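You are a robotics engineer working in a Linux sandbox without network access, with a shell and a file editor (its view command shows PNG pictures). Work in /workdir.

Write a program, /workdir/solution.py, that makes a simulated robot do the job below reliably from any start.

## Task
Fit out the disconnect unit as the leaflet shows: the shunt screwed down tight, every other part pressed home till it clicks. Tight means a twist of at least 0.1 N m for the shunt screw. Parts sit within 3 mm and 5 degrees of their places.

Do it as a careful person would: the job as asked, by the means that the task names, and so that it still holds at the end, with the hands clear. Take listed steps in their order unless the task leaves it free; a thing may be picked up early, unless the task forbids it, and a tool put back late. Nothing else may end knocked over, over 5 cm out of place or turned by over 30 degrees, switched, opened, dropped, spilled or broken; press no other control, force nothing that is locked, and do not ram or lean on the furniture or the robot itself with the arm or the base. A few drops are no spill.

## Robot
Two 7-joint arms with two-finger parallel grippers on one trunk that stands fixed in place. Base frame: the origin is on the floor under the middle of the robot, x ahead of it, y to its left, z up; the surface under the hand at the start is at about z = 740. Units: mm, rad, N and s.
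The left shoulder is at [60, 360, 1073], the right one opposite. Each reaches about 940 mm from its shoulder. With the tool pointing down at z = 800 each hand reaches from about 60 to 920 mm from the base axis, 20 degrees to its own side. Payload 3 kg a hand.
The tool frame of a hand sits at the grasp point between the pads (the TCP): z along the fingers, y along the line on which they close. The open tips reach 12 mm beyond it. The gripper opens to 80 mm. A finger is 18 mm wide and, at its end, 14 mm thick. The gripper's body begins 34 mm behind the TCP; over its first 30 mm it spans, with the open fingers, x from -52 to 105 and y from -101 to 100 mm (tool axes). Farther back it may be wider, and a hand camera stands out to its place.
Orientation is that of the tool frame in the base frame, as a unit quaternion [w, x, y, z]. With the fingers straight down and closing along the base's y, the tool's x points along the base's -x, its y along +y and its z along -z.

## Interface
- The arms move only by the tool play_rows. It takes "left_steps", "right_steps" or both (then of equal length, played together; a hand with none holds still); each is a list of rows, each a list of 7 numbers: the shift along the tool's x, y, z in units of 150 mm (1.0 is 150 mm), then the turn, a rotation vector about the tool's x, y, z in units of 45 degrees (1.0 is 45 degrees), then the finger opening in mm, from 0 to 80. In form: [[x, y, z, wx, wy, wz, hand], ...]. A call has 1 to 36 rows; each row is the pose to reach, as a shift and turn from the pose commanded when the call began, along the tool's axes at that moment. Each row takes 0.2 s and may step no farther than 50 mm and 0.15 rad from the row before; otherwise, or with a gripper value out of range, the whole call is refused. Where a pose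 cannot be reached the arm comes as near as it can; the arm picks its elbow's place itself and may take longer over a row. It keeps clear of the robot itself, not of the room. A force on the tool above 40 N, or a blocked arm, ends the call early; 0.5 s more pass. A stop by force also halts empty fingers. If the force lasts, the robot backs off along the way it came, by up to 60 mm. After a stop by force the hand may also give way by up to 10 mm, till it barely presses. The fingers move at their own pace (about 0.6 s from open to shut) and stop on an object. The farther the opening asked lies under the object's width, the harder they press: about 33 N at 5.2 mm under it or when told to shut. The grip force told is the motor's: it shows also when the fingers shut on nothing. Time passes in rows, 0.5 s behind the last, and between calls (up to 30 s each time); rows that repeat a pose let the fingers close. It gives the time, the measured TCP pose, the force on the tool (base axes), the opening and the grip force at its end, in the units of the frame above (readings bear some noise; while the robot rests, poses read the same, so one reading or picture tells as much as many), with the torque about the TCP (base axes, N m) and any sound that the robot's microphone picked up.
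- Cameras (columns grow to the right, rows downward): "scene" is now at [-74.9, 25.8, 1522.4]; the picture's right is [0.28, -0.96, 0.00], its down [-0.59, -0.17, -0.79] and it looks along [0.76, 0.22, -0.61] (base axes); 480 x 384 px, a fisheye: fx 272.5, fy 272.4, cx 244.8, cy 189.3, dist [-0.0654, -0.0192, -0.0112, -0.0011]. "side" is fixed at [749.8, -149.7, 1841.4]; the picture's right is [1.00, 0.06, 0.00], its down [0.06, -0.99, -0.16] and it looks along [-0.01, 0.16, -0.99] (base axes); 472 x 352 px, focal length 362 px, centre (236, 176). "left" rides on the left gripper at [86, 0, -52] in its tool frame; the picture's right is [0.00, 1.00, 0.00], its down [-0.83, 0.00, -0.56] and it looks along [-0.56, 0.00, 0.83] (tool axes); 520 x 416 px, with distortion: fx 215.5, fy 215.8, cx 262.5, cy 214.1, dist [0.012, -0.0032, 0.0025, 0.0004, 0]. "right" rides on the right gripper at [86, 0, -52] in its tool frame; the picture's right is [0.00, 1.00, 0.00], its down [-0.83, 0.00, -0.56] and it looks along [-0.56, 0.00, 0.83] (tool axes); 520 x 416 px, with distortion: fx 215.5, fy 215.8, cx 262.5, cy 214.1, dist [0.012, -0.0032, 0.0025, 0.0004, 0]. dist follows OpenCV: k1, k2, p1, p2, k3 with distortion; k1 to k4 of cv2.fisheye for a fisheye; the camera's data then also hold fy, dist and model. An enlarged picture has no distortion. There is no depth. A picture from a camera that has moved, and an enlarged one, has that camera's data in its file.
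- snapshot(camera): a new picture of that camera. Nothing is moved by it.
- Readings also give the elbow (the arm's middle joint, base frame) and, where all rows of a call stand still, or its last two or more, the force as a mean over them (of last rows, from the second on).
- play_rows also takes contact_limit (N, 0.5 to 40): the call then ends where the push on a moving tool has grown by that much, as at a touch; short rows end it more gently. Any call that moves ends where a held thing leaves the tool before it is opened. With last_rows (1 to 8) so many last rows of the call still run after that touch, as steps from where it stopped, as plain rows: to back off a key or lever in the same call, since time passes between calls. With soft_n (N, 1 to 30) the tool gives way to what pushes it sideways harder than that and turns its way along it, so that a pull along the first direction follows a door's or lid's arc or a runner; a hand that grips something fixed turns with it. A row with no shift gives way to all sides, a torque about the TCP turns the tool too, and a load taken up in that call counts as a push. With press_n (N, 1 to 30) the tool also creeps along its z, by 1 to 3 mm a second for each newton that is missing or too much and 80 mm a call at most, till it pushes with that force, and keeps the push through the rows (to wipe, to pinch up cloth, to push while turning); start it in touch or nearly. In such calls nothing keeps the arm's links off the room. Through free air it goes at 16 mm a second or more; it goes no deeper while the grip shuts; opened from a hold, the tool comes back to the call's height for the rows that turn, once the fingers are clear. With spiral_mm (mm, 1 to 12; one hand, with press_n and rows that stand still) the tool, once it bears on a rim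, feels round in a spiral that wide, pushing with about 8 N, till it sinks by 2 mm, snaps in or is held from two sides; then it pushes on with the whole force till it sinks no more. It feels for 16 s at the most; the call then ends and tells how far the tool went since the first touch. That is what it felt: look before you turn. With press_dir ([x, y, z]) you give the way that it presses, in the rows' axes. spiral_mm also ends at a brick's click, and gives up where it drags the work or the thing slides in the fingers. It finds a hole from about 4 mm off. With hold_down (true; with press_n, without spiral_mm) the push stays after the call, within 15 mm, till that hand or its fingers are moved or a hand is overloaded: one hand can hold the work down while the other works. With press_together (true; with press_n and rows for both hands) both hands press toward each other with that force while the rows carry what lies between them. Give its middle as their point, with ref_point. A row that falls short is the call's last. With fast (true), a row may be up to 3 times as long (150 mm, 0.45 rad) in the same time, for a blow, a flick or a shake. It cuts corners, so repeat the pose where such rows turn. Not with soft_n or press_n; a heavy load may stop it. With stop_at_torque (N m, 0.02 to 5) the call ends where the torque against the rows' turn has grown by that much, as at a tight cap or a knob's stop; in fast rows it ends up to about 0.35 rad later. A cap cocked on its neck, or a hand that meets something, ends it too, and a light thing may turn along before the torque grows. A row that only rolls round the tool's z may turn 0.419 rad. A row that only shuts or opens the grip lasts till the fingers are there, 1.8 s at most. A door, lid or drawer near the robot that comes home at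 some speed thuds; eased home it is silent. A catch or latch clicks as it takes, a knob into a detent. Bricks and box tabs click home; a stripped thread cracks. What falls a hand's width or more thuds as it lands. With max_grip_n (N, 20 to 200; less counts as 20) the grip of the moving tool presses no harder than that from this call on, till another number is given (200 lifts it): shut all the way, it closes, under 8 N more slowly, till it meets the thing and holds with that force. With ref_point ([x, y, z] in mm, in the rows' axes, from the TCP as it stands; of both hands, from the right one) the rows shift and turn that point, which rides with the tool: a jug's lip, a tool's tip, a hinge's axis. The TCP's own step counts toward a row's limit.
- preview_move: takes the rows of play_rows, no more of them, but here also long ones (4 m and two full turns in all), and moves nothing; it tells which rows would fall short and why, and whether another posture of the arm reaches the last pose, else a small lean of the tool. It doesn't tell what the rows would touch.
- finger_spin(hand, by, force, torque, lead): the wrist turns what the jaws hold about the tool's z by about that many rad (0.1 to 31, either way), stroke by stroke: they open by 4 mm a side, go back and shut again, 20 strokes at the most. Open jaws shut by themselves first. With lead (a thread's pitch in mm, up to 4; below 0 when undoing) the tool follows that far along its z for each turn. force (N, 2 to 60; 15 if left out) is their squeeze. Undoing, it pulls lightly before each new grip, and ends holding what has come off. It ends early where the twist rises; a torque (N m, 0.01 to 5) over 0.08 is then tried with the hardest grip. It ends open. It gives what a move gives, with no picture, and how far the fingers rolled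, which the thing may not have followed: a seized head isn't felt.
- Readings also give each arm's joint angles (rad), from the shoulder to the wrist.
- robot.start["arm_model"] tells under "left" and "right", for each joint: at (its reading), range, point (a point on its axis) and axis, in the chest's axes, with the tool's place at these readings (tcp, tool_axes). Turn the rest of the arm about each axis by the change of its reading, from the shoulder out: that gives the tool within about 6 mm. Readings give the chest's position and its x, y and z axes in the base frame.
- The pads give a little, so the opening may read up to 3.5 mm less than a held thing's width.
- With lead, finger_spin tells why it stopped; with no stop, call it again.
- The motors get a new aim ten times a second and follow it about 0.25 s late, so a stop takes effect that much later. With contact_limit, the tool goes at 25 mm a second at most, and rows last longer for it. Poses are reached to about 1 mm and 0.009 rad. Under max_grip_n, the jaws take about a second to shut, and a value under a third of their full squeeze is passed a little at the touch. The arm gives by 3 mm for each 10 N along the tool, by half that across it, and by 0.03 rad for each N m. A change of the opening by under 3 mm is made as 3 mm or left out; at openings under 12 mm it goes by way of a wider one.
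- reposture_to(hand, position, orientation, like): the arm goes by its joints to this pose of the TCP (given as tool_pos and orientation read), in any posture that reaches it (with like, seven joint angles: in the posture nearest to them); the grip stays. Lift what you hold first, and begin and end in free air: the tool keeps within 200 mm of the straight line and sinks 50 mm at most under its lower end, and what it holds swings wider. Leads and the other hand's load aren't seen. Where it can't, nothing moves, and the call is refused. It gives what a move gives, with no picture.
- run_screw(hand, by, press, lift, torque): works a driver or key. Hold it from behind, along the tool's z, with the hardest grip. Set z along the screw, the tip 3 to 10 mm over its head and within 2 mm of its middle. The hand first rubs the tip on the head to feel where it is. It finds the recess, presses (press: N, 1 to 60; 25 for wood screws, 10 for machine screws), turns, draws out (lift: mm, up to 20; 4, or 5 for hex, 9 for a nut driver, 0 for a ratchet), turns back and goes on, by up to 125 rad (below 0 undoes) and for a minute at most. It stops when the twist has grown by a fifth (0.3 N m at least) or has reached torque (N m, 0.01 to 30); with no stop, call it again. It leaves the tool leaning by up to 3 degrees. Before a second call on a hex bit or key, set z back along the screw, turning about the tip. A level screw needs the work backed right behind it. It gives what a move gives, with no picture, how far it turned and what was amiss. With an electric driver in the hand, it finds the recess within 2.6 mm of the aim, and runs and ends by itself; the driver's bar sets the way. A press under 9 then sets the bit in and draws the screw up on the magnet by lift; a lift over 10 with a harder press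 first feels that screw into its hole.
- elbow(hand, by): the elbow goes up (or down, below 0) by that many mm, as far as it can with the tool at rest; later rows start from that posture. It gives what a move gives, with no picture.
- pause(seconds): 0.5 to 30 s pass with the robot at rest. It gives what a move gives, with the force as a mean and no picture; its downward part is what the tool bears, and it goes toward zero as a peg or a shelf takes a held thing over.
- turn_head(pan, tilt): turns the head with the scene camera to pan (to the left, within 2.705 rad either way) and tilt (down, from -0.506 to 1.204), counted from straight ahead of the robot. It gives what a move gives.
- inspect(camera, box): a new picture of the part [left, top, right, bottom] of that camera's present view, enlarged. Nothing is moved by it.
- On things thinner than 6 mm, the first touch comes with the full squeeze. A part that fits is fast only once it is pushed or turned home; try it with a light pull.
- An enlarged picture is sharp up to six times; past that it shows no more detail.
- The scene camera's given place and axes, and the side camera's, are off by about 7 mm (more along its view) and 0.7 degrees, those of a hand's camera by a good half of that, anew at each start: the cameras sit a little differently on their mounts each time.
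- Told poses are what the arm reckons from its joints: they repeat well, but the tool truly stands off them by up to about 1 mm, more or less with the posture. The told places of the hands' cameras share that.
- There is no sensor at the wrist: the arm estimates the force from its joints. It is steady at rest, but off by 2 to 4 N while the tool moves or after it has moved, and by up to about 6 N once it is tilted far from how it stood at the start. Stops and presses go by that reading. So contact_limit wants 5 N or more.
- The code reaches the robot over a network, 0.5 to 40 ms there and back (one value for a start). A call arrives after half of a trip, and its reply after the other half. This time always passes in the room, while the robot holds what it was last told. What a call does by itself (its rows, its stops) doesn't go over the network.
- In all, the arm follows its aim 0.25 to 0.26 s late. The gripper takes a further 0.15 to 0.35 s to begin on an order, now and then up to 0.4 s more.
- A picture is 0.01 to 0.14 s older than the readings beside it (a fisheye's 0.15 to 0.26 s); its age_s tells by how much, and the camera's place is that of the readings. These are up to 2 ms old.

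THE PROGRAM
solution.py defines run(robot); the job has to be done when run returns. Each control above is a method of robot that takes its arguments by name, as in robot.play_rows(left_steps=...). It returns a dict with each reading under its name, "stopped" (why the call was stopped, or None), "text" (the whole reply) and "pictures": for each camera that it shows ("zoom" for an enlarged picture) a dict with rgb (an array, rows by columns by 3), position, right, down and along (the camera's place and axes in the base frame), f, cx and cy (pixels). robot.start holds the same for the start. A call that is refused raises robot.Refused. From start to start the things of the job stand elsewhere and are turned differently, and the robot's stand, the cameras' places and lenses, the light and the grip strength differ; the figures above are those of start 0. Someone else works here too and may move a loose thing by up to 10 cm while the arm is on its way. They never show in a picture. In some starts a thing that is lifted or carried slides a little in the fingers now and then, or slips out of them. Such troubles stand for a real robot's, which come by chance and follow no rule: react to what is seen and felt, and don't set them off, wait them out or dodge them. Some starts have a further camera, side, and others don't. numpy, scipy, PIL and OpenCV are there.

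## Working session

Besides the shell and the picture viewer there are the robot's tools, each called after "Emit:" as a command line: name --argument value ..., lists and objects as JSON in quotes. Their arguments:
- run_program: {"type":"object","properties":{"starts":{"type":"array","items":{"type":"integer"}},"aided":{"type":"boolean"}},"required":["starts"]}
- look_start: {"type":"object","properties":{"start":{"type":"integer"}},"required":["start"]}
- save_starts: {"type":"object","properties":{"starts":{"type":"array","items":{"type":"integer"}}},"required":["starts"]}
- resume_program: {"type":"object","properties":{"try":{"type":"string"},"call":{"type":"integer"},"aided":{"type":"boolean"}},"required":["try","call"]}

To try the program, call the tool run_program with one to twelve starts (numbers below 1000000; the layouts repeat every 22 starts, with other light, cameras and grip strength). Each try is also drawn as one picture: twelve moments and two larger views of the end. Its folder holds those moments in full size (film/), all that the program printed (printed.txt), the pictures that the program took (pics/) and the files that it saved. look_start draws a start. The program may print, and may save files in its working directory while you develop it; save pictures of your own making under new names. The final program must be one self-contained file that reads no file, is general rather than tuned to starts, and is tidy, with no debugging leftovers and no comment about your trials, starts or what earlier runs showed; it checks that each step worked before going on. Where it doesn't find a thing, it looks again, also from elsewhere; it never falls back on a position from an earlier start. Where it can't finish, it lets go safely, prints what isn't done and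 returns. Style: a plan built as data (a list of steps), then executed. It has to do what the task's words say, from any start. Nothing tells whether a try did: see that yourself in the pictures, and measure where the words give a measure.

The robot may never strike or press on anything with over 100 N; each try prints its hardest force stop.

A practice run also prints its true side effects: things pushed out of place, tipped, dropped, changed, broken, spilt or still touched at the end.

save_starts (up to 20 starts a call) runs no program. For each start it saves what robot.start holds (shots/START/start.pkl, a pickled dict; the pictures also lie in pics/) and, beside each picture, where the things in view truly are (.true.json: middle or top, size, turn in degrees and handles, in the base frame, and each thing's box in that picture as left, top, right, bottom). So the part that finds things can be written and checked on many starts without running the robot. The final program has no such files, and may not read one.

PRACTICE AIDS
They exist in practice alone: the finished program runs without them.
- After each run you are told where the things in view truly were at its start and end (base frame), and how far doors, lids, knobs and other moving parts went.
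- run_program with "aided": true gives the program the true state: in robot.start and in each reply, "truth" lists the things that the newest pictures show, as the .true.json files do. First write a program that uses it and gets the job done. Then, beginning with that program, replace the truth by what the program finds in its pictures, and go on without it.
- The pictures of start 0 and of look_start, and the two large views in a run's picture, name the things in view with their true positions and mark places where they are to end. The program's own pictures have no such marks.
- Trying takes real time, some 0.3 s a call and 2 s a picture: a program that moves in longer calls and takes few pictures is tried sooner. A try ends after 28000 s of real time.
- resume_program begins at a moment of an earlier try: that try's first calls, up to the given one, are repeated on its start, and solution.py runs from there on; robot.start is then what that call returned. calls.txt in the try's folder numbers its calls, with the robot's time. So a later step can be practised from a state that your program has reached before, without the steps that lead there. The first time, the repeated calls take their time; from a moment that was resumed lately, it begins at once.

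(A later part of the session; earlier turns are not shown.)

Emit:
run_program --starts '[258,259,260,261,262,263,264,265,266,267]'

```text
start 258: the program ran to its end; ended at 700 s after 409 calls; force stops 0; side effects: none; picture: runs/052_start258/film.png
truly, at the start (base frame, mm): copper shunt middle [798.0, -258.0, 750.0], turned -89.0 degrees; shunt screw middle [650.0, -226.0, 762.0], turned -57.0 degrees; shunt screw middle [666.0, -252.0, 762.0], turned -57.0 degrees; cartridge fuse middle [617.0, -174.0, 771.0], turned -57.0 degrees; precharge resistor middle [646.0, 47.0, 761.0], turned -110.0 degrees; precharge relay middle [709.0, 222.0, 765.0], turned -110.0 degrees; heater relay middle [692.0, 175.0, 765.0], turned -110.0 degrees; large blade fuse middle [676.0, 130.0, 763.0], turned -110.0 degrees; large blade fuse middle [664.0, 98.0, 763.0], turned -110.0 degrees; clear cover middle [892.0, 270.0, 776.0], turned -80.0 degrees; service plug middle [692.0, -290.0, 771.0], turned -57.0 degrees; relay holder middle [676.0, 130.0, 749.0], turned -110.0 degrees; fuse holder middle [650.0, -226.0, 755.0], turned -57.0 degrees; electric cross screwdriver middle [868.0, -403.0, 899.0], turned -110.0 degrees; way bar (green end pushed in: it drives in; red: o middle [863.0, -402.0, 848.0], slid to 5.0 (shut -5.0, open 5.0)
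truly, at the end (base frame, mm): copper shunt middle [733.0, -55.0, 797.0], turned -90.0 degrees; shunt screw middle [733.0, -81.0, 791.0], turned 136.0 degrees; cartridge fuse middle [770.0, -60.0, 793.0], turned -90.0 degrees; precharge resistor middle [807.0, -75.0, 790.0], turned 90.0 degrees; precharge relay middle [800.0, 38.0, 796.0], turned -90.0 degrees; heater relay middle [800.0, -8.0, 797.0], turned -90.0 degrees; large blade fuse middle [742.0, 42.0, 793.0], turned -90.0 degrees; large blade fuse middle [742.0, 12.0, 793.0], turned -90.0 degrees; clear cover middle [770.0, -50.0, 806.0], turned -90.0 degrees; service plug middle [769.0, -134.0, 826.0], turned 90.0 degrees; electric cross screwdriver middle [867.0, -401.0, 899.0], turned -110.0 degrees; way bar (green end pushed in: it drives in; red: o middle [863.0, -401.0, 848.0], slid to 5.0 (shut -5.0, open 5.0); electric cross screwdriver shaft middle [869.0, -403.0, 795.0], turned to -3902.3 degrees (shut 0.0, open 360.0); tool block middle [869.0, -404.0, 775.0], turned -110.0 degrees; fuse holder middle [650.0, -227.0, 755.0], turned -57.0 degrees
truly, parts that move: way bar (green end pushed in: it drives in; red: o slides from -5 (shut) to 5 (open) mm: 5 at the start, 5 to 5 on the way, 5 at the end; electric cross screwdriver shaft turns from 0 (shut) to 360 (open) degrees: -0 at the start, -3902.3 to -0 on the way, -3902.3 at the end
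The unit is fitted out.

start 259: the program ran to its end; ended at 936 s after 621 calls; force stops 0; side effects: none; picture: runs/052_start259/film.png
truly, at the start (base frame, mm): copper shunt middle [895.0, -136.0, 750.0], turned -105.0 degrees; shunt screw middle [660.0, -351.0, 762.0], turned -117.0 degrees; shunt screw middle [647.0, -378.0, 762.0], turned -117.0 degrees; cartridge fuse middle [689.0, -296.0, 771.0], turned -117.0 degrees; precharge resistor middle [682.0, 179.0, 761.0], turned -79.0 degrees; precharge relay middle [647.0, 362.0, 765.0], turned -79.0 degrees; heater relay middle [656.0, 313.0, 765.0], turned -79.0 degrees; large blade fuse middle [665.0, 266.0, 763.0], turned -79.0 degrees; large blade fuse middle [672.0, 232.0, 763.0], turned -79.0 degrees; clear cover middle [836.0, 276.0, 776.0], turned -84.0 degrees; service plug middle [626.0, -419.0, 771.0], turned -117.0 degrees; relay holder middle [665.0, 266.0, 749.0], turned -79.0 degrees; fuse holder middle [660.0, -351.0, 755.0], turned -117.0 degrees; electric cross screwdriver middle [898.0, -388.0, 899.0], turned -104.0 degrees; way bar (green end pushed in: it drives in; red: o middle [894.0, -387.0, 848.0], slid to 5.0 (shut -5.0, open 5.0); tool block middle [899.0, -388.0, 775.0], turned -104.0 degrees
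truly, at the end (base frame, mm): copper shunt middle [733.0, -55.0, 797.0], turned -90.0 degrees; shunt screw middle [733.0, -81.0, 791.0], turned -159.0 degrees; cartridge fuse middle [770.0, -60.0, 793.0], turned -90.0 degrees; precharge resistor middle [807.0, -76.0, 790.0], turned -90.0 degrees; precharge relay middle [800.0, 38.0, 796.0], turned -90.0 degrees; heater relay middle [800.0, -8.0, 797.0], turned -90.0 degrees; large blade fuse middle [742.0, 42.0, 793.0], turned -90.0 degrees; large blade fuse middle [742.0, 12.0, 793.0], turned -90.0 degrees; clear cover middle [770.0, -50.0, 806.0], turned -90.0 degrees; service plug middle [769.0, -134.0, 826.0], turned -90.0 degrees; electric cross screwdriver middle [897.0, -387.0, 899.0], turned -104.0 degrees; way bar (green end pushed in: it drives in; red: o middle [893.0, -386.0, 848.0], slid to 5.0 (shut -5.0, open 5.0); electric cross screwdriver shaft middle [898.0, -388.0, 795.0], turned to -3872.7 degrees (shut 0.0, open 360.0); fuse holder middle [660.0, -351.0, 755.0], turned -117.0 degrees; tool block middle [899.0, -388.0, 775.0], turned -104.0 degrees; relay holder middle [666.0, 266.0, 749.0], turned -79.0 degrees
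truly, parts that move: way bar (green end pushed in: it drives in; red: o slides from -5 (shut) to 5 (open) mm: 5 at the start, 5 to 5 on the way, 5 at the end; electric cross screwdriver shaft turns from 0 (shut) to 360 (open) degrees: -0 at the start, -3872.7 to -0 on the way, -3872.7 at the end
put the driver back: the left arm fell short of its goal
put the driver back: the left arm fell short of its goal
The unit is fitted out.

start 260: the program ran to its end; ended at 165 s after 90 calls; force stops 0; side effects: none; picture: runs/052_start260/film.png
truly, at the start (base frame, mm): copper shunt middle [885.0, -200.0, 750.0], turned -106.0 degrees; shunt screw middle [644.0, -312.0, 762.0], turned -94.0 degrees; shunt screw middle [642.0, -342.0, 762.0], turned -94.0 degrees; cartridge fuse middle [650.0, -250.0, 771.0], turned -94.0 degrees; precharge resistor middle [652.0, 79.0, 761.0], turned -107.0 degrees; precharge relay middle [707.0, 257.0, 765.0], turned -107.0 degrees; heater relay middle [692.0, 209.0, 765.0], turned -107.0 degrees; large blade fuse middle [678.0, 163.0, 763.0], turned -107.0 degrees; large blade fuse middle [668.0, 131.0, 763.0], turned -107.0 degrees; clear cover middle [853.0, 294.0, 776.0], turned -87.0 degrees; service plug middle [639.0, -387.0, 771.0], turned -94.0 degrees; fuse holder middle [644.0, -312.0, 755.0], turned -94.0 degrees; relay holder middle [678.0, 163.0, 749.0], turned -107.0 degrees; electric cross screwdriver middle [963.0, -377.0, 899.0], turned -73.0 degrees; way bar (green end pushed in: it drives in; red: o middle [959.0, -379.0, 848.0], slid to 5.0 (shut -5.0, open 5.0); electric cross screwdriver shaft middle [964.0, -377.0, 795.0], turned to -0.0 degrees (shut 0.0, open 360.0)
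truly, at the end (base frame, mm): copper shunt middle [863.0, -285.0, 750.0], turned -102.0 degrees; shunt screw middle [644.0, -312.0, 762.0], turned -94.0 degrees; shunt screw middle [642.0, -342.0, 762.0], turned -94.0 degrees; cartridge fuse middle [650.0, -250.0, 771.0], turned -94.0 degrees; precharge resistor middle [652.0, 79.0, 761.0], turned -107.0 degrees; precharge relay middle [707.0, 257.0, 765.0], turned -107.0 degrees; heater relay middle [692.0, 209.0, 765.0], turned -107.0 degrees; large blade fuse middle [678.0, 163.0, 763.0], turned -107.0 degrees; large blade fuse middle [668.0, 131.0, 763.0], turned -107.0 degrees; clear cover middle [853.0, 294.0, 776.0], turned -87.0 degrees; service plug middle [639.0, -387.0, 771.0], turned -94.0 degrees; electric cross screwdriver middle [963.0, -377.0, 899.0], turned -73.0 degrees; way bar (green end pushed in: it drives in; red: o middle [959.0, -379.0, 848.0], slid to 5.0 (shut -5.0, open 5.0); fuse holder middle [644.0, -312.0, 755.0], turned -94.0 degrees; electric cross screwdriver shaft middle [964.0, -377.0, 795.0], turned to -0.0 degrees (shut 0.0, open 360.0); tool block middle [964.0, -377.0, 775.0], turned -73.0 degrees
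truly, parts that move: way bar (green end pushed in: it drives in; red: o slides from -5 (shut) to 5 (open) mm: 5 at the start, 5 to 5 on the way, 5 at the end; electric cross screwdriver shaft turns from 0 (shut) to 360 (open) degrees: -0 at the start, -0 to -0 on the way, -0 at the end
lay the shunt in its nest: no hand can get at the shunt
lay the shunt in its nest: the right arm fell short of its goal
lay the shunt in its nest: the right arm fell short of its goal
lay the shunt in its nest: the right arm fell short of its goal
lay the shunt in its nest: the right arm fell short of its goal
lay the shunt in its nest: the right arm fell short of its goal
Not done: lay the shunt in its nest; stand the first screw in the shunt; stand the second screw in the shunt; tighten the first screw; tighten the second screw; put the driver back; free the hands; press the resistor home; press the cartridge fuse home; press the white relay home; press the orange relay home; press the blue fuse home; press the red fuse home; press the cover home; press the service plug home

start 261: the program ran to its end; ended at 671 s after 386 calls; force stops 0; side effects: none; picture: runs/052_start261/film.png
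truly, at the start (base frame, mm): copper shunt middle [776.0, -255.0, 750.0], turned -93.0 degrees; shunt screw middle [635.0, -204.0, 762.0], turned -85.0 degrees; shunt screw middle [638.0, -233.0, 762.0], turned -85.0 degrees; cartridge fuse middle [631.0, -142.0, 771.0], turned -85.0 degrees; precharge resistor middle [658.0, 128.0, 761.0], turned -109.0 degrees; precharge relay middle [719.0, 304.0, 765.0], turned -109.0 degrees; heater relay middle [702.0, 256.0, 765.0], turned -109.0 degrees; large blade fuse middle [687.0, 211.0, 763.0], turned -109.0 degrees; large blade fuse middle [676.0, 179.0, 763.0], turned -109.0 degrees; clear cover middle [887.0, 295.0, 776.0], turned -121.0 degrees; service plug middle [642.0, -279.0, 771.0], turned -85.0 degrees; electric cross screwdriver middle [853.0, -372.0, 899.0], turned -95.0 degrees; way bar (green end pushed in: it drives in; red: o middle [848.0, -371.0, 848.0], slid to 5.0 (shut -5.0, open 5.0); fuse holder middle [635.0, -204.0, 755.0], turned -85.0 degrees; electric cross screwdriver shaft middle [853.0, -372.0, 795.0], turned to -0.0 degrees (shut 0.0, open 360.0); relay holder middle [687.0, 211.0, 749.0], turned -109.0 degrees
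truly, at the end (base frame, mm): copper shunt middle [733.0, -55.0, 797.0], turned -90.0 degrees; shunt screw middle [733.0, -81.0, 791.0], turned 159.0 degrees; shunt screw middle [733.0, -29.0, 791.0], turned -159.0 degrees; cartridge fuse middle [770.0, -60.0, 793.0], turned -90.0 degrees; precharge resistor middle [807.0, -75.0, 790.0], turned -90.0 degrees; precharge relay middle [800.0, 38.0, 796.0], turned -90.0 degrees; heater relay middle [800.0, -8.0, 797.0], turned -90.0 degrees; large blade fuse middle [742.0, 42.0, 793.0], turned -90.0 degrees; large blade fuse middle [742.0, 12.0, 793.0], turned -90.0 degrees; clear cover middle [770.0, -50.0, 806.0], turned -90.0 degrees; service plug middle [769.0, -134.0, 826.0], turned -90.0 degrees; electric cross screwdriver middle [852.0, -371.0, 899.0], turned -96.0 degrees; way bar (green end pushed in: it drives in; red: o middle [848.0, -371.0, 848.0], slid to 5.0 (shut -5.0, open 5.0); electric cross screwdriver shaft middle [854.0, -372.0, 795.0], turned to -3875.5 degrees (shut 0.0, open 360.0); tool block middle [854.0, -372.0, 775.0], turned -95.0 degrees; relay holder middle [687.0, 211.0, 749.0], turned -109.0 degrees
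truly, parts that move: way bar (green end pushed in: it drives in; red: o slides from -5 (shut) to 5 (open) mm: 5 at the start, 5 to 5 on the way, 5 at the end; electric cross screwdriver shaft turns from 0 (shut) to 360 (open) degrees: -0 at the start, -3875.5 to -0 on the way, -3875.5 at the end
The unit is fitted out.

start 262: the program ran to its end; ended at 794 s after 422 calls; force stops 0; side effects: none; picture: runs/052_start262/film.png
truly, at the start (base frame, mm): copper shunt middle [853.0, -299.0, 750.0], turned -94.0 degrees; shunt screw middle [715.0, -322.0, 762.0], turned -103.0 degrees; shunt screw middle [709.0, -352.0, 762.0], turned -103.0 degrees; cartridge fuse middle [730.0, -262.0, 771.0], turned -103.0 degrees; precharge resistor middle [645.0, 142.0, 761.0], turned -125.0 degrees; precharge relay middle [752.0, 295.0, 765.0], turned -125.0 degrees; heater relay middle [723.0, 254.0, 765.0], turned -125.0 degrees; large blade fuse middle [695.0, 214.0, 763.0], turned -125.0 degrees; large blade fuse middle [676.0, 187.0, 763.0], turned -125.0 degrees; clear cover middle [898.0, 288.0, 776.0], turned -81.0 degrees; service plug middle [698.0, -396.0, 771.0], turned -103.0 degrees; relay holder middle [695.0, 214.0, 749.0], turned -125.0 degrees; fuse holder middle [715.0, -322.0, 755.0], turned -103.0 degrees; electric cross screwdriver middle [865.0, -426.0, 899.0], turned -89.0 degrees
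truly, at the end (base frame, mm): copper shunt middle [733.0, -55.0, 797.0], turned -90.0 degrees; shunt screw middle [733.0, -29.0, 791.0], turned -117.0 degrees; shunt screw middle [733.0, -81.0, 791.0], turned -159.0 degrees; cartridge fuse middle [770.0, -60.0, 793.0], turned -90.0 degrees; precharge resistor middle [807.0, -76.0, 790.0], turned -90.0 degrees; precharge relay middle [800.0, 38.0, 796.0], turned -90.0 degrees; heater relay middle [799.0, -8.0, 797.0], turned -90.0 degrees; large blade fuse middle [742.0, 42.0, 793.0], turned 90.0 degrees; large blade fuse middle [742.0, 12.0, 793.0], turned 90.0 degrees; clear cover middle [770.0, -50.0, 806.0], turned -90.0 degrees; service plug middle [769.0, -135.0, 827.0], turned -90.0 degrees; electric cross screwdriver middle [863.0, -427.0, 899.0], turned -89.0 degrees; way bar (green end pushed in: it drives in; red: o middle [859.0, -427.0, 848.0], slid to 5.0 (shut -5.0, open 5.0); electric cross screwdriver shaft middle [865.0, -427.0, 795.0], turned to -3838.1 degrees (shut 0.0, open 360.0); tool block middle [866.0, -426.0, 775.0], turned -89.0 degrees; fuse holder middle [715.0, -322.0, 755.0], turned -103.0 degrees
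truly, parts that move: electric cross screwdriver shaft turns from 0 (shut) to 360 (open) degrees: -0 at the start, -3838.1 to -0 on the way, -3838.1 at the end; way bar (green end pushed in: it drives in; red: o slides from -5 (shut) to 5 (open) mm: 5 at the start, 5 to 5 on the way, 5 at the end
lay the shunt in its nest: the right arm was stopped: stopped in row 2 (right hand): the held thing left the tool; the commanded pose is now the measured one
The unit is fitted out.

start 263: the program ran to its end; ended at 1355 s after 727 calls; force stops 1, the hardest at 40 N; side effects: none; picture: runs/052_start263/film.png
truly, at the start (base frame, mm): copper shunt middle [833.0, -245.0, 750.0], turned -67.0 degrees; shunt screw middle [741.0, -328.0, 762.0], turned -102.0 degrees; shunt screw middle [735.0, -357.0, 762.0], turned -102.0 degrees; cartridge fuse middle [754.0, -267.0, 771.0], turned -102.0 degrees; precharge resistor middle [667.0, 148.0, 761.0], turned -103.0 degrees; precharge relay middle [708.0, 330.0, 765.0], turned -103.0 degrees; heater relay middle [697.0, 281.0, 765.0], turned -103.0 degrees; large blade fuse middle [687.0, 234.0, 763.0], turned -103.0 degrees; large blade fuse middle [679.0, 201.0, 763.0], turned -103.0 degrees; clear cover middle [848.0, 241.0, 776.0], turned -81.0 degrees; service plug middle [725.0, -402.0, 771.0], turned -102.0 degrees; relay holder middle [687.0, 234.0, 749.0], turned -103.0 degrees; electric cross screwdriver middle [847.0, -393.0, 899.0], turned -89.0 degrees; fuse holder middle [741.0, -328.0, 755.0], turned -102.0 degrees; way bar (green end pushed in: it drives in; red: o middle [842.0, -393.0, 848.0], slid to 5.0 (shut -5.0, open 5.0); electric cross screwdriver shaft middle [847.0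, -393.0, 795.0], turned to -0.0 degrees (shut 0.0, open 360.0)
truly, at the end (base frame, mm): copper shunt middle [733.0, -55.0, 797.0], turned -90.0 degrees; shunt screw middle [733.0, -29.0, 791.0], turned -19.0 degrees; shunt screw middle [733.0, -81.0, 791.0], turned 159.0 degrees; cartridge fuse middle [770.0, -60.0, 793.0], turned -90.0 degrees; precharge resistor middle [807.0, -75.0, 790.0], turned -90.0 degrees; precharge relay middle [800.0, 38.0, 796.0], turned -90.0 degrees; heater relay middle [800.0, -8.0, 796.0], turned -90.0 degrees; large blade fuse middle [742.0, 42.0, 793.0], turned -90.0 degrees; large blade fuse middle [742.0, 12.0, 793.0], turned -90.0 degrees; clear cover middle [770.0, -50.0, 806.0], turned -90.0 degrees; service plug middle [769.0, -134.0, 826.0], turned 90.0 degrees; electric cross screwdriver middle [849.0, -392.0, 899.0], turned -89.0 degrees; way bar (green end pushed in: it drives in; red: o middle [843.0, -392.0, 849.0], slid to 5.0 (shut -5.0, open 5.0); electric cross screwdriver shaft middle [848.0, -393.0, 795.0], turned to -3806.3 degrees (shut 0.0, open 360.0); tool block middle [848.0, -393.0, 775.0], turned -89.0 degrees; fuse holder middle [743.0, -325.0, 755.0], turned -100.0 degrees
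truly, parts that move: way bar (green end pushed in: it drives in; red: o slides from -5 (shut) to 5 (open) mm: 5 at the start, 5 to 5 on the way, 5 at the end; electric cross screwdriver shaft turns from 0 (shut) to 360 (open) degrees: -0 at the start, -3806.3 to -0 on the way, -3806.3 at the end
stand the second screw in the shunt: the screw 2 is not between the jaws
stand the second screw in the shunt: no hand can get at the screw 2
The unit is fitted out.

start 264: the program ran to its end; ended at 706 s after 422 calls; force stops 0; side effects: none; picture: runs/052_start264/film.png
truly, at the start (base frame, mm): copper shunt middle [782.0, -310.0, 750.0], turned -106.0 degrees; shunt screw middle [658.0, -283.0, 762.0], turned -65.0 degrees; shunt screw middle [671.0, -310.0, 762.0], turned -65.0 degrees; cartridge fuse middle [633.0, -226.0, 771.0], turned -65.0 degrees; precharge resistor middle [695.0, 171.0, 761.0], turned -92.0 degrees; precharge relay middle [702.0, 357.0, 765.0], turned -92.0 degrees; heater relay middle [700.0, 307.0, 765.0], turned -92.0 degrees; large blade fuse middle [698.0, 259.0, 763.0], turned -92.0 degrees; large blade fuse middle [697.0, 225.0, 763.0], turned -92.0 degrees; clear cover middle [848.0, 281.0, 776.0], turned -99.0 degrees; service plug middle [691.0, -352.0, 771.0], turned -65.0 degrees; relay holder middle [698.0, 259.0, 749.0], turned -92.0 degrees; electric cross screwdriver middle [849.0, -435.0, 899.0], turned -97.0 degrees; fuse holder middle [658.0, -283.0, 755.0], turned -65.0 degrees; way bar (green end pushed in: it drives in; red: o middle [844.0, -434.0, 848.0], slid to 5.0 (shut -5.0, open 5.0); electric cross screwdriver shaft middle [850.0, -435.0, 795.0], turned to -0.0 degrees (shut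 0.0, open 360.0)
truly, at the end (base frame, mm): copper shunt middle [733.0, -55.0, 797.0], turned -90.0 degrees; shunt screw middle [733.0, -81.0, 791.0], turned -168.0 degrees; cartridge fuse middle [770.0, -60.0, 793.0], turned -90.0 degrees; precharge resistor middle [807.0, -75.0, 790.0], turned -90.0 degrees; precharge relay middle [800.0, 38.0, 796.0], turned -90.0 degrees; heater relay middle [800.0, -8.0, 796.0], turned -90.0 degrees; large blade fuse middle [742.0, 42.0, 793.0], turned -90.0 degrees; large blade fuse middle [742.0, 12.0, 793.0], turned -90.0 degrees; clear cover middle [770.0, -50.0, 806.0], turned -90.0 degrees; service plug middle [769.0, -134.0, 826.0], turned 90.0 degrees; electric cross screwdriver middle [852.0, -437.0, 899.0], turned -97.0 degrees; way bar (green end pushed in: it drives in; red: o middle [846.0, -436.0, 849.0], slid to 5.0 (shut -5.0, open 5.0); electric cross screwdriver shaft middle [850.0, -435.0, 795.0], turned to -3847.1 degrees (shut 0.0, open 360.0); tool block middle [850.0, -435.0, 775.0], turned -97.0 degrees; fuse holder middle [659.0, -282.0, 755.0], turned -65.0 degrees; relay holder middle [699.0, 259.0, 749.0], turned -92.0 degrees
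truly, parts that move: way bar (green end pushed in: it drives in; red: o slides from -5 (shut) to 5 (open) mm: 5 at the start, 5 to 5 on the way, 5 at the end; electric cross screwdriver shaft turns from 0 (shut) to 360 (open) degrees: -0 at the start, -3847.1 to -0 on the way, -3847.1 at the end
The unit is fitted out.

start 265: the program ran to its end; ended at 704 s after 395 calls; force stops 0; side effects: none; picture: runs/052_start265/film.png
truly, at the start (base frame, mm): copper shunt middle [848.0, -209.0, 750.0], turned -114.0 degrees; shunt screw middle [673.0, -239.0, 762.0], turned -70.0 degrees; shunt screw middle [684.0, -267.0, 762.0], turned -70.0 degrees; cartridge fuse middle [653.0, -181.0, 771.0], turned -70.0 degrees; precharge resistor middle [655.0, 104.0, 761.0], turned -90.0 degrees; precharge relay middle [654.0, 290.0, 765.0], turned -90.0 degrees; heater relay middle [655.0, 240.0, 765.0], turned -90.0 degrees; large blade fuse middle [655.0, 192.0, 763.0], turned -90.0 degrees; large blade fuse middle [655.0, 158.0, 763.0], turned -90.0 degrees; clear cover middle [858.0, 218.0, 776.0], turned -93.0 degrees; service plug middle [699.0, -311.0, 771.0], turned -70.0 degrees; fuse holder middle [673.0, -239.0, 755.0], turned -70.0 degrees; relay holder middle [655.0, 192.0, 749.0], turned -90.0 degrees; electric cross screwdriver middle [943.0, -366.0, 899.0], turned -54.0 degrees; way bar (green end pushed in: it drives in; red: o middle [939.0, -368.0, 848.0], slid to 5.0 (shut -5.0, open 5.0); electric cross screwdriver shaft middle [944.0, -365.0, 795.0], turned to -0.0 degrees (shut 0.0, open 360.0)
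truly, at the end (base frame, mm): copper shunt middle [733.0, -55.0, 797.0], turned -90.0 degrees; shunt screw middle [733.0, -81.0, 791.0], turned 22.0 degrees; shunt screw middle [733.0, -29.0, 791.0], turned -159.0 degrees; cartridge fuse middle [770.0, -60.0, 793.0], turned -90.0 degrees; precharge resistor middle [807.0, -75.0, 790.0], turned 90.0 degrees; precharge relay middle [800.0, 38.0, 796.0], turned -90.0 degrees; heater relay middle [800.0, -8.0, 796.0], turned -90.0 degrees; large blade fuse middle [742.0, 42.0, 793.0], turned -90.0 degrees; large blade fuse middle [742.0, 12.0, 793.0], turned -90.0 degrees; clear cover middle [770.0, -50.0, 806.0], turned -90.0 degrees; service plug middle [769.0, -134.0, 826.0], turned -90.0 degrees; electric cross screwdriver middle [945.0, -366.0, 899.0], turned -54.0 degrees; way bar (green end pushed in: it drives in; red: o middle [940.0, -369.0, 848.0], slid to 5.0 (shut -5.0, open 5.0); electric cross screwdriver shaft middle [944.0, -365.0, 795.0], turned to -3786.5 degrees (shut 0.0, open 360.0); tool block middle [944.0, -365.0, 775.0], turned -54.0 degrees; fuse holder middle [674.0, -239.0, 755.0], turned -70.0 degrees
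truly, parts that move: way bar (green end pushed in: it drives in; red: o slides from -5 (shut) to 5 (open) mm: 5 at the start, 5 to 5 on the way, 5 at the end; electric cross screwdriver shaft turns from 0 (shut) to 360 (open) degrees: -0 at the start, -3786.5 to -0 on the way, -3786.5 at the end
The unit is fitted out.

start 266: the program ran to its end; ended at 686 s after 409 calls; force stops 0; side effects: none; picture: runs/052_start266/film.png
truly, at the start (base frame, mm): copper shunt middle [886.0, -203.0, 750.0], turned -103.0 degrees; shunt screw middle [643.0, -297.0, 762.0], turned -74.0 degrees; shunt screw middle [651.0, -326.0, 762.0], turned -74.0 degrees; cartridge fuse middle [626.0, -237.0, 771.0], turned -74.0 degrees; precharge resistor middle [700.0, 171.0, 761.0], turned -74.0 degrees; precharge relay middle [650.0, 350.0, 765.0], turned -74.0 degrees; heater relay middle [663.0, 302.0, 765.0], turned -74.0 degrees; large blade fuse middle [676.0, 256.0, 763.0], turned -74.0 degrees; large blade fuse middle [685.0, 223.0, 763.0], turned -74.0 degrees; clear cover middle [832.0, 271.0, 776.0], turned -91.0 degrees; service plug middle [664.0, -370.0, 771.0], turned -74.0 degrees; relay holder middle [676.0, 256.0, 749.0], turned -74.0 degrees; fuse holder middle [643.0, -297.0, 755.0], turned -74.0 degrees; electric cross screwdriver middle [851.0, -425.0, 899.0], turned -84.0 degrees; way bar (green end pushed in: it drives in; red: o middle [847.0, -426.0, 848.0], slid to 5.0 (shut -5.0, open 5.0); electric cross screwdriver shaft middle [852.0, -425.0, 795.0], turned to -0.0 degrees (shut 0.0, open 360.0)
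truly, at the end (base frame, mm): copper shunt middle [733.0, -55.0, 797.0], turned -90.0 degrees; shunt screw middle [733.0, -81.0, 791.0], turned 136.0 degrees; cartridge fuse middle [770.0, -60.0, 793.0], turned -90.0 degrees; precharge resistor middle [807.0, -75.0, 790.0], turned -90.0 degrees; precharge relay middle [800.0, 38.0, 796.0], turned -90.0 degrees; heater relay middle [800.0, -8.0, 796.0], turned -90.0 degrees; large blade fuse middle [742.0, 42.0, 793.0], turned -90.0 degrees; large blade fuse middle [742.0, 12.0, 793.0], turned -90.0 degrees; clear cover middle [770.0, -50.0, 806.0], turned -90.0 degrees; service plug middle [770.0, -134.0, 826.0], turned -91.0 degrees; electric cross screwdriver middle [850.0, -425.0, 899.0], turned -84.0 degrees; way bar (green end pushed in: it drives in; red: o middle [846.0, -426.0, 848.0], slid to 5.0 (shut -5.0, open 5.0); electric cross screwdriver shaft middle [852.0, -425.0, 795.0], turned to -3878.2 degrees (shut 0.0, open 360.0); tool block middle [852.0, -425.0, 775.0], turned -84.0 degrees; fuse holder middle [643.0, -297.0, 755.0], turned -74.0 degrees; relay holder middle [677.0, 255.0, 749.0], turned -74.0 degrees
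truly, parts that move: way bar (green end pushed in: it drives in; red: o slides from -5 (shut) to 5 (open) mm: 5 at the start, 5 to 5 on the way, 5 at the end; electric cross screwdriver shaft turns from 0 (shut) to 360 (open) degrees: -0 at the start, -3878.2 to -0 on the way, -3878.2 at the end
The unit is fitted out.

start 267: the program ran to its end; ended at 745 s after 438 calls; force stops 0; side effects: none; picture: runs/052_start267/film.png
truly, at the start (base frame, mm): copper shunt middle [902.0, -275.0, 750.0], turned -111.0 degrees; shunt screw middle [748.0, -362.0, 762.0], turned -92.0 degrees; shunt screw middle [747.0, -392.0, 762.0], turned -92.0 degrees; cartridge fuse middle [751.0, -300.0, 771.0], turned -92.0 degrees; precharge resistor middle [693.0, 200.0, 761.0], turned -65.0 degrees; precharge relay middle [616.0, 369.0, 765.0], turned -65.0 degrees; heater relay middle [637.0, 324.0, 765.0], turned -65.0 degrees; large blade fuse middle [657.0, 280.0, 763.0], turned -65.0 degrees; large blade fuse middle [671.0, 249.0, 763.0], turned -65.0 degrees; clear cover middle [888.0, 248.0, 776.0], turned -88.0 degrees; service plug middle [745.0, -438.0, 771.0], turned -92.0 degrees; fuse holder middle [748.0, -362.0, 755.0], turned -92.0 degrees; electric cross screwdriver middle [859.0, -423.0, 899.0], turned -54.0 degrees; relay holder middle [657.0, 280.0, 749.0], turned -65.0 degrees; electric cross screwdriver shaft middle [860.0, -422.0, 795.0], turned to -0.0 degrees (shut 0.0, open 360.0); tool block middle [860.0, -422.0, 775.0], turned -54.0 degrees
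truly, at the end (base frame, mm): copper shunt middle [733.0, -55.0, 797.0], turned -90.0 degrees; shunt screw middle [733.0, -29.0, 791.0], turned -11.0 degrees; shunt screw middle [733.0, -81.0, 791.0], turned 163.0 degrees; cartridge fuse middle [770.0, -60.0, 793.0], turned -90.0 degrees; precharge resistor middle [807.0, -75.0, 790.0], turned -90.0 degrees; precharge relay middle [800.0, 38.0, 796.0], turned -90.0 degrees; heater relay middle [800.0, -8.0, 797.0], turned -90.0 degrees; large blade fuse middle [742.0, 42.0, 793.0], turned -90.0 degrees; large blade fuse middle [742.0, 12.0, 793.0], turned -90.0 degrees; clear cover middle [770.0, -50.0, 806.0], turned -90.0 degrees; service plug middle [769.0, -134.0, 826.0], turned 90.0 degrees; electric cross screwdriver middle [861.0, -422.0, 899.0], turned -54.0 degrees; way bar (green end pushed in: it drives in; red: o middle [857.0, -425.0, 849.0], slid to 5.0 (shut -5.0, open 5.0); electric cross screwdriver shaft middle [860.0, -422.0, 795.0], turned to -3826.8 degrees (shut 0.0, open 360.0); tool block middle [860.0, -422.0, 775.0], turned -54.0 degrees; fuse holder middle [749.0, -361.0, 755.0], turned -93.0 degrees
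truly, parts that move: electric cross screwdriver shaft turns from 0 (shut) to 360 (open) degrees: -0 at the start, -3826.8 to -0 on the way, -3826.8 at the end; way bar (green end pushed in: it drives in; red: o slides from -5 (shut) to 5 (open) mm: 5 at the start, 5 to 5 on the way, 5 at the end
The unit is fitted out.
```

```bash
cd /workdir && md5sum solution.py dev/final_052.py runs/052_start260/solution.py && awk '{printf "%s:%d:%s ",$1,$2,substr($4,1,2)}' runs/052_start260/calls.txt | cut -d' ' -f42-
```

```text
8fdaba93fee3de6ca8dc6243596a9c72  solution.py
8fdaba93fee3de6ca8dc6243596a9c72  runs/052_start260/solution.pymd5sum: dev/final_052.py: No such file or directory
```

View /workdir/runs/052_start260/film.png

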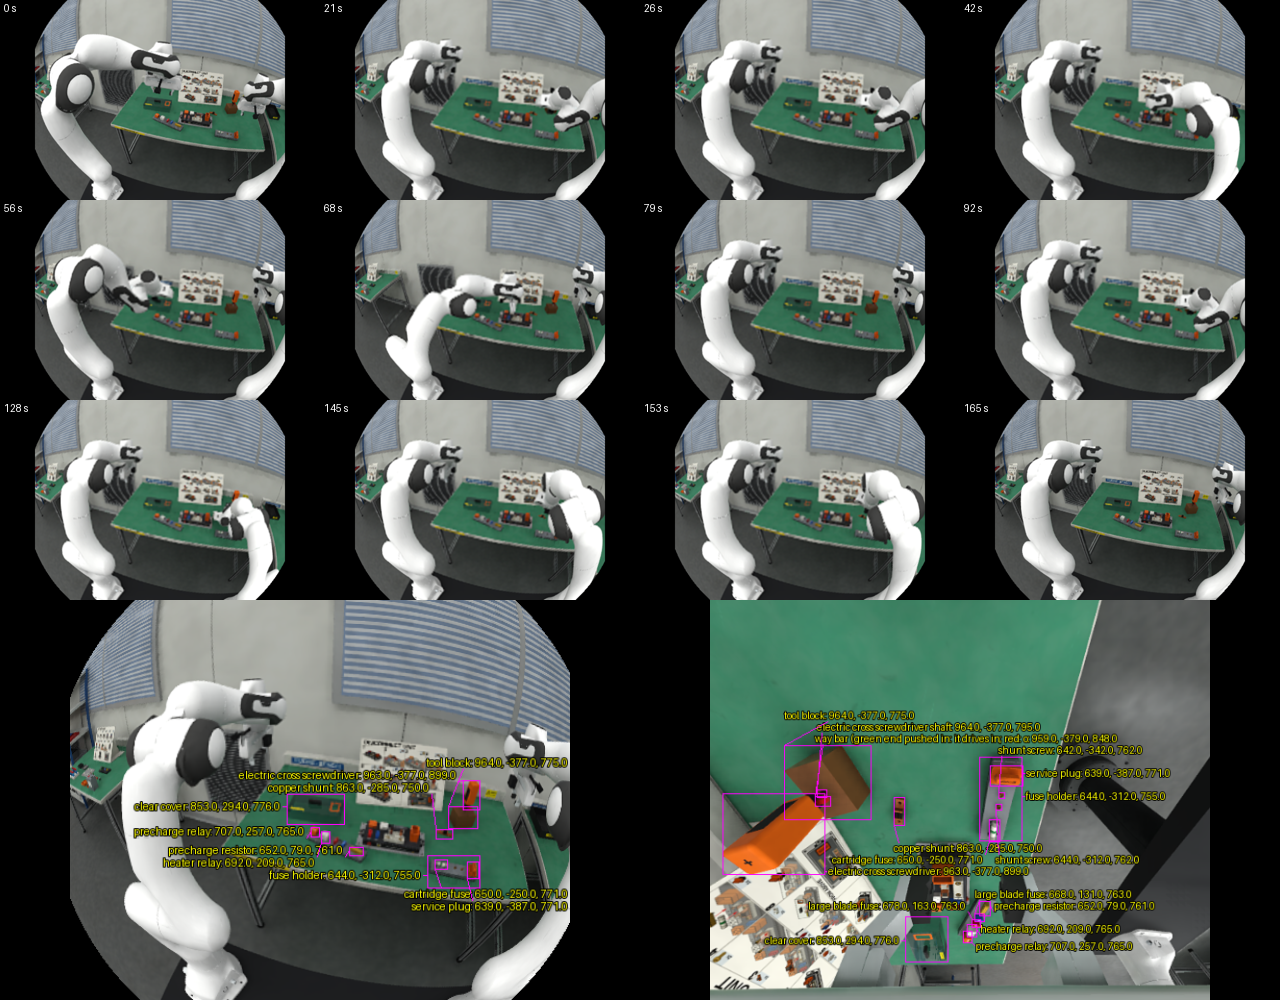

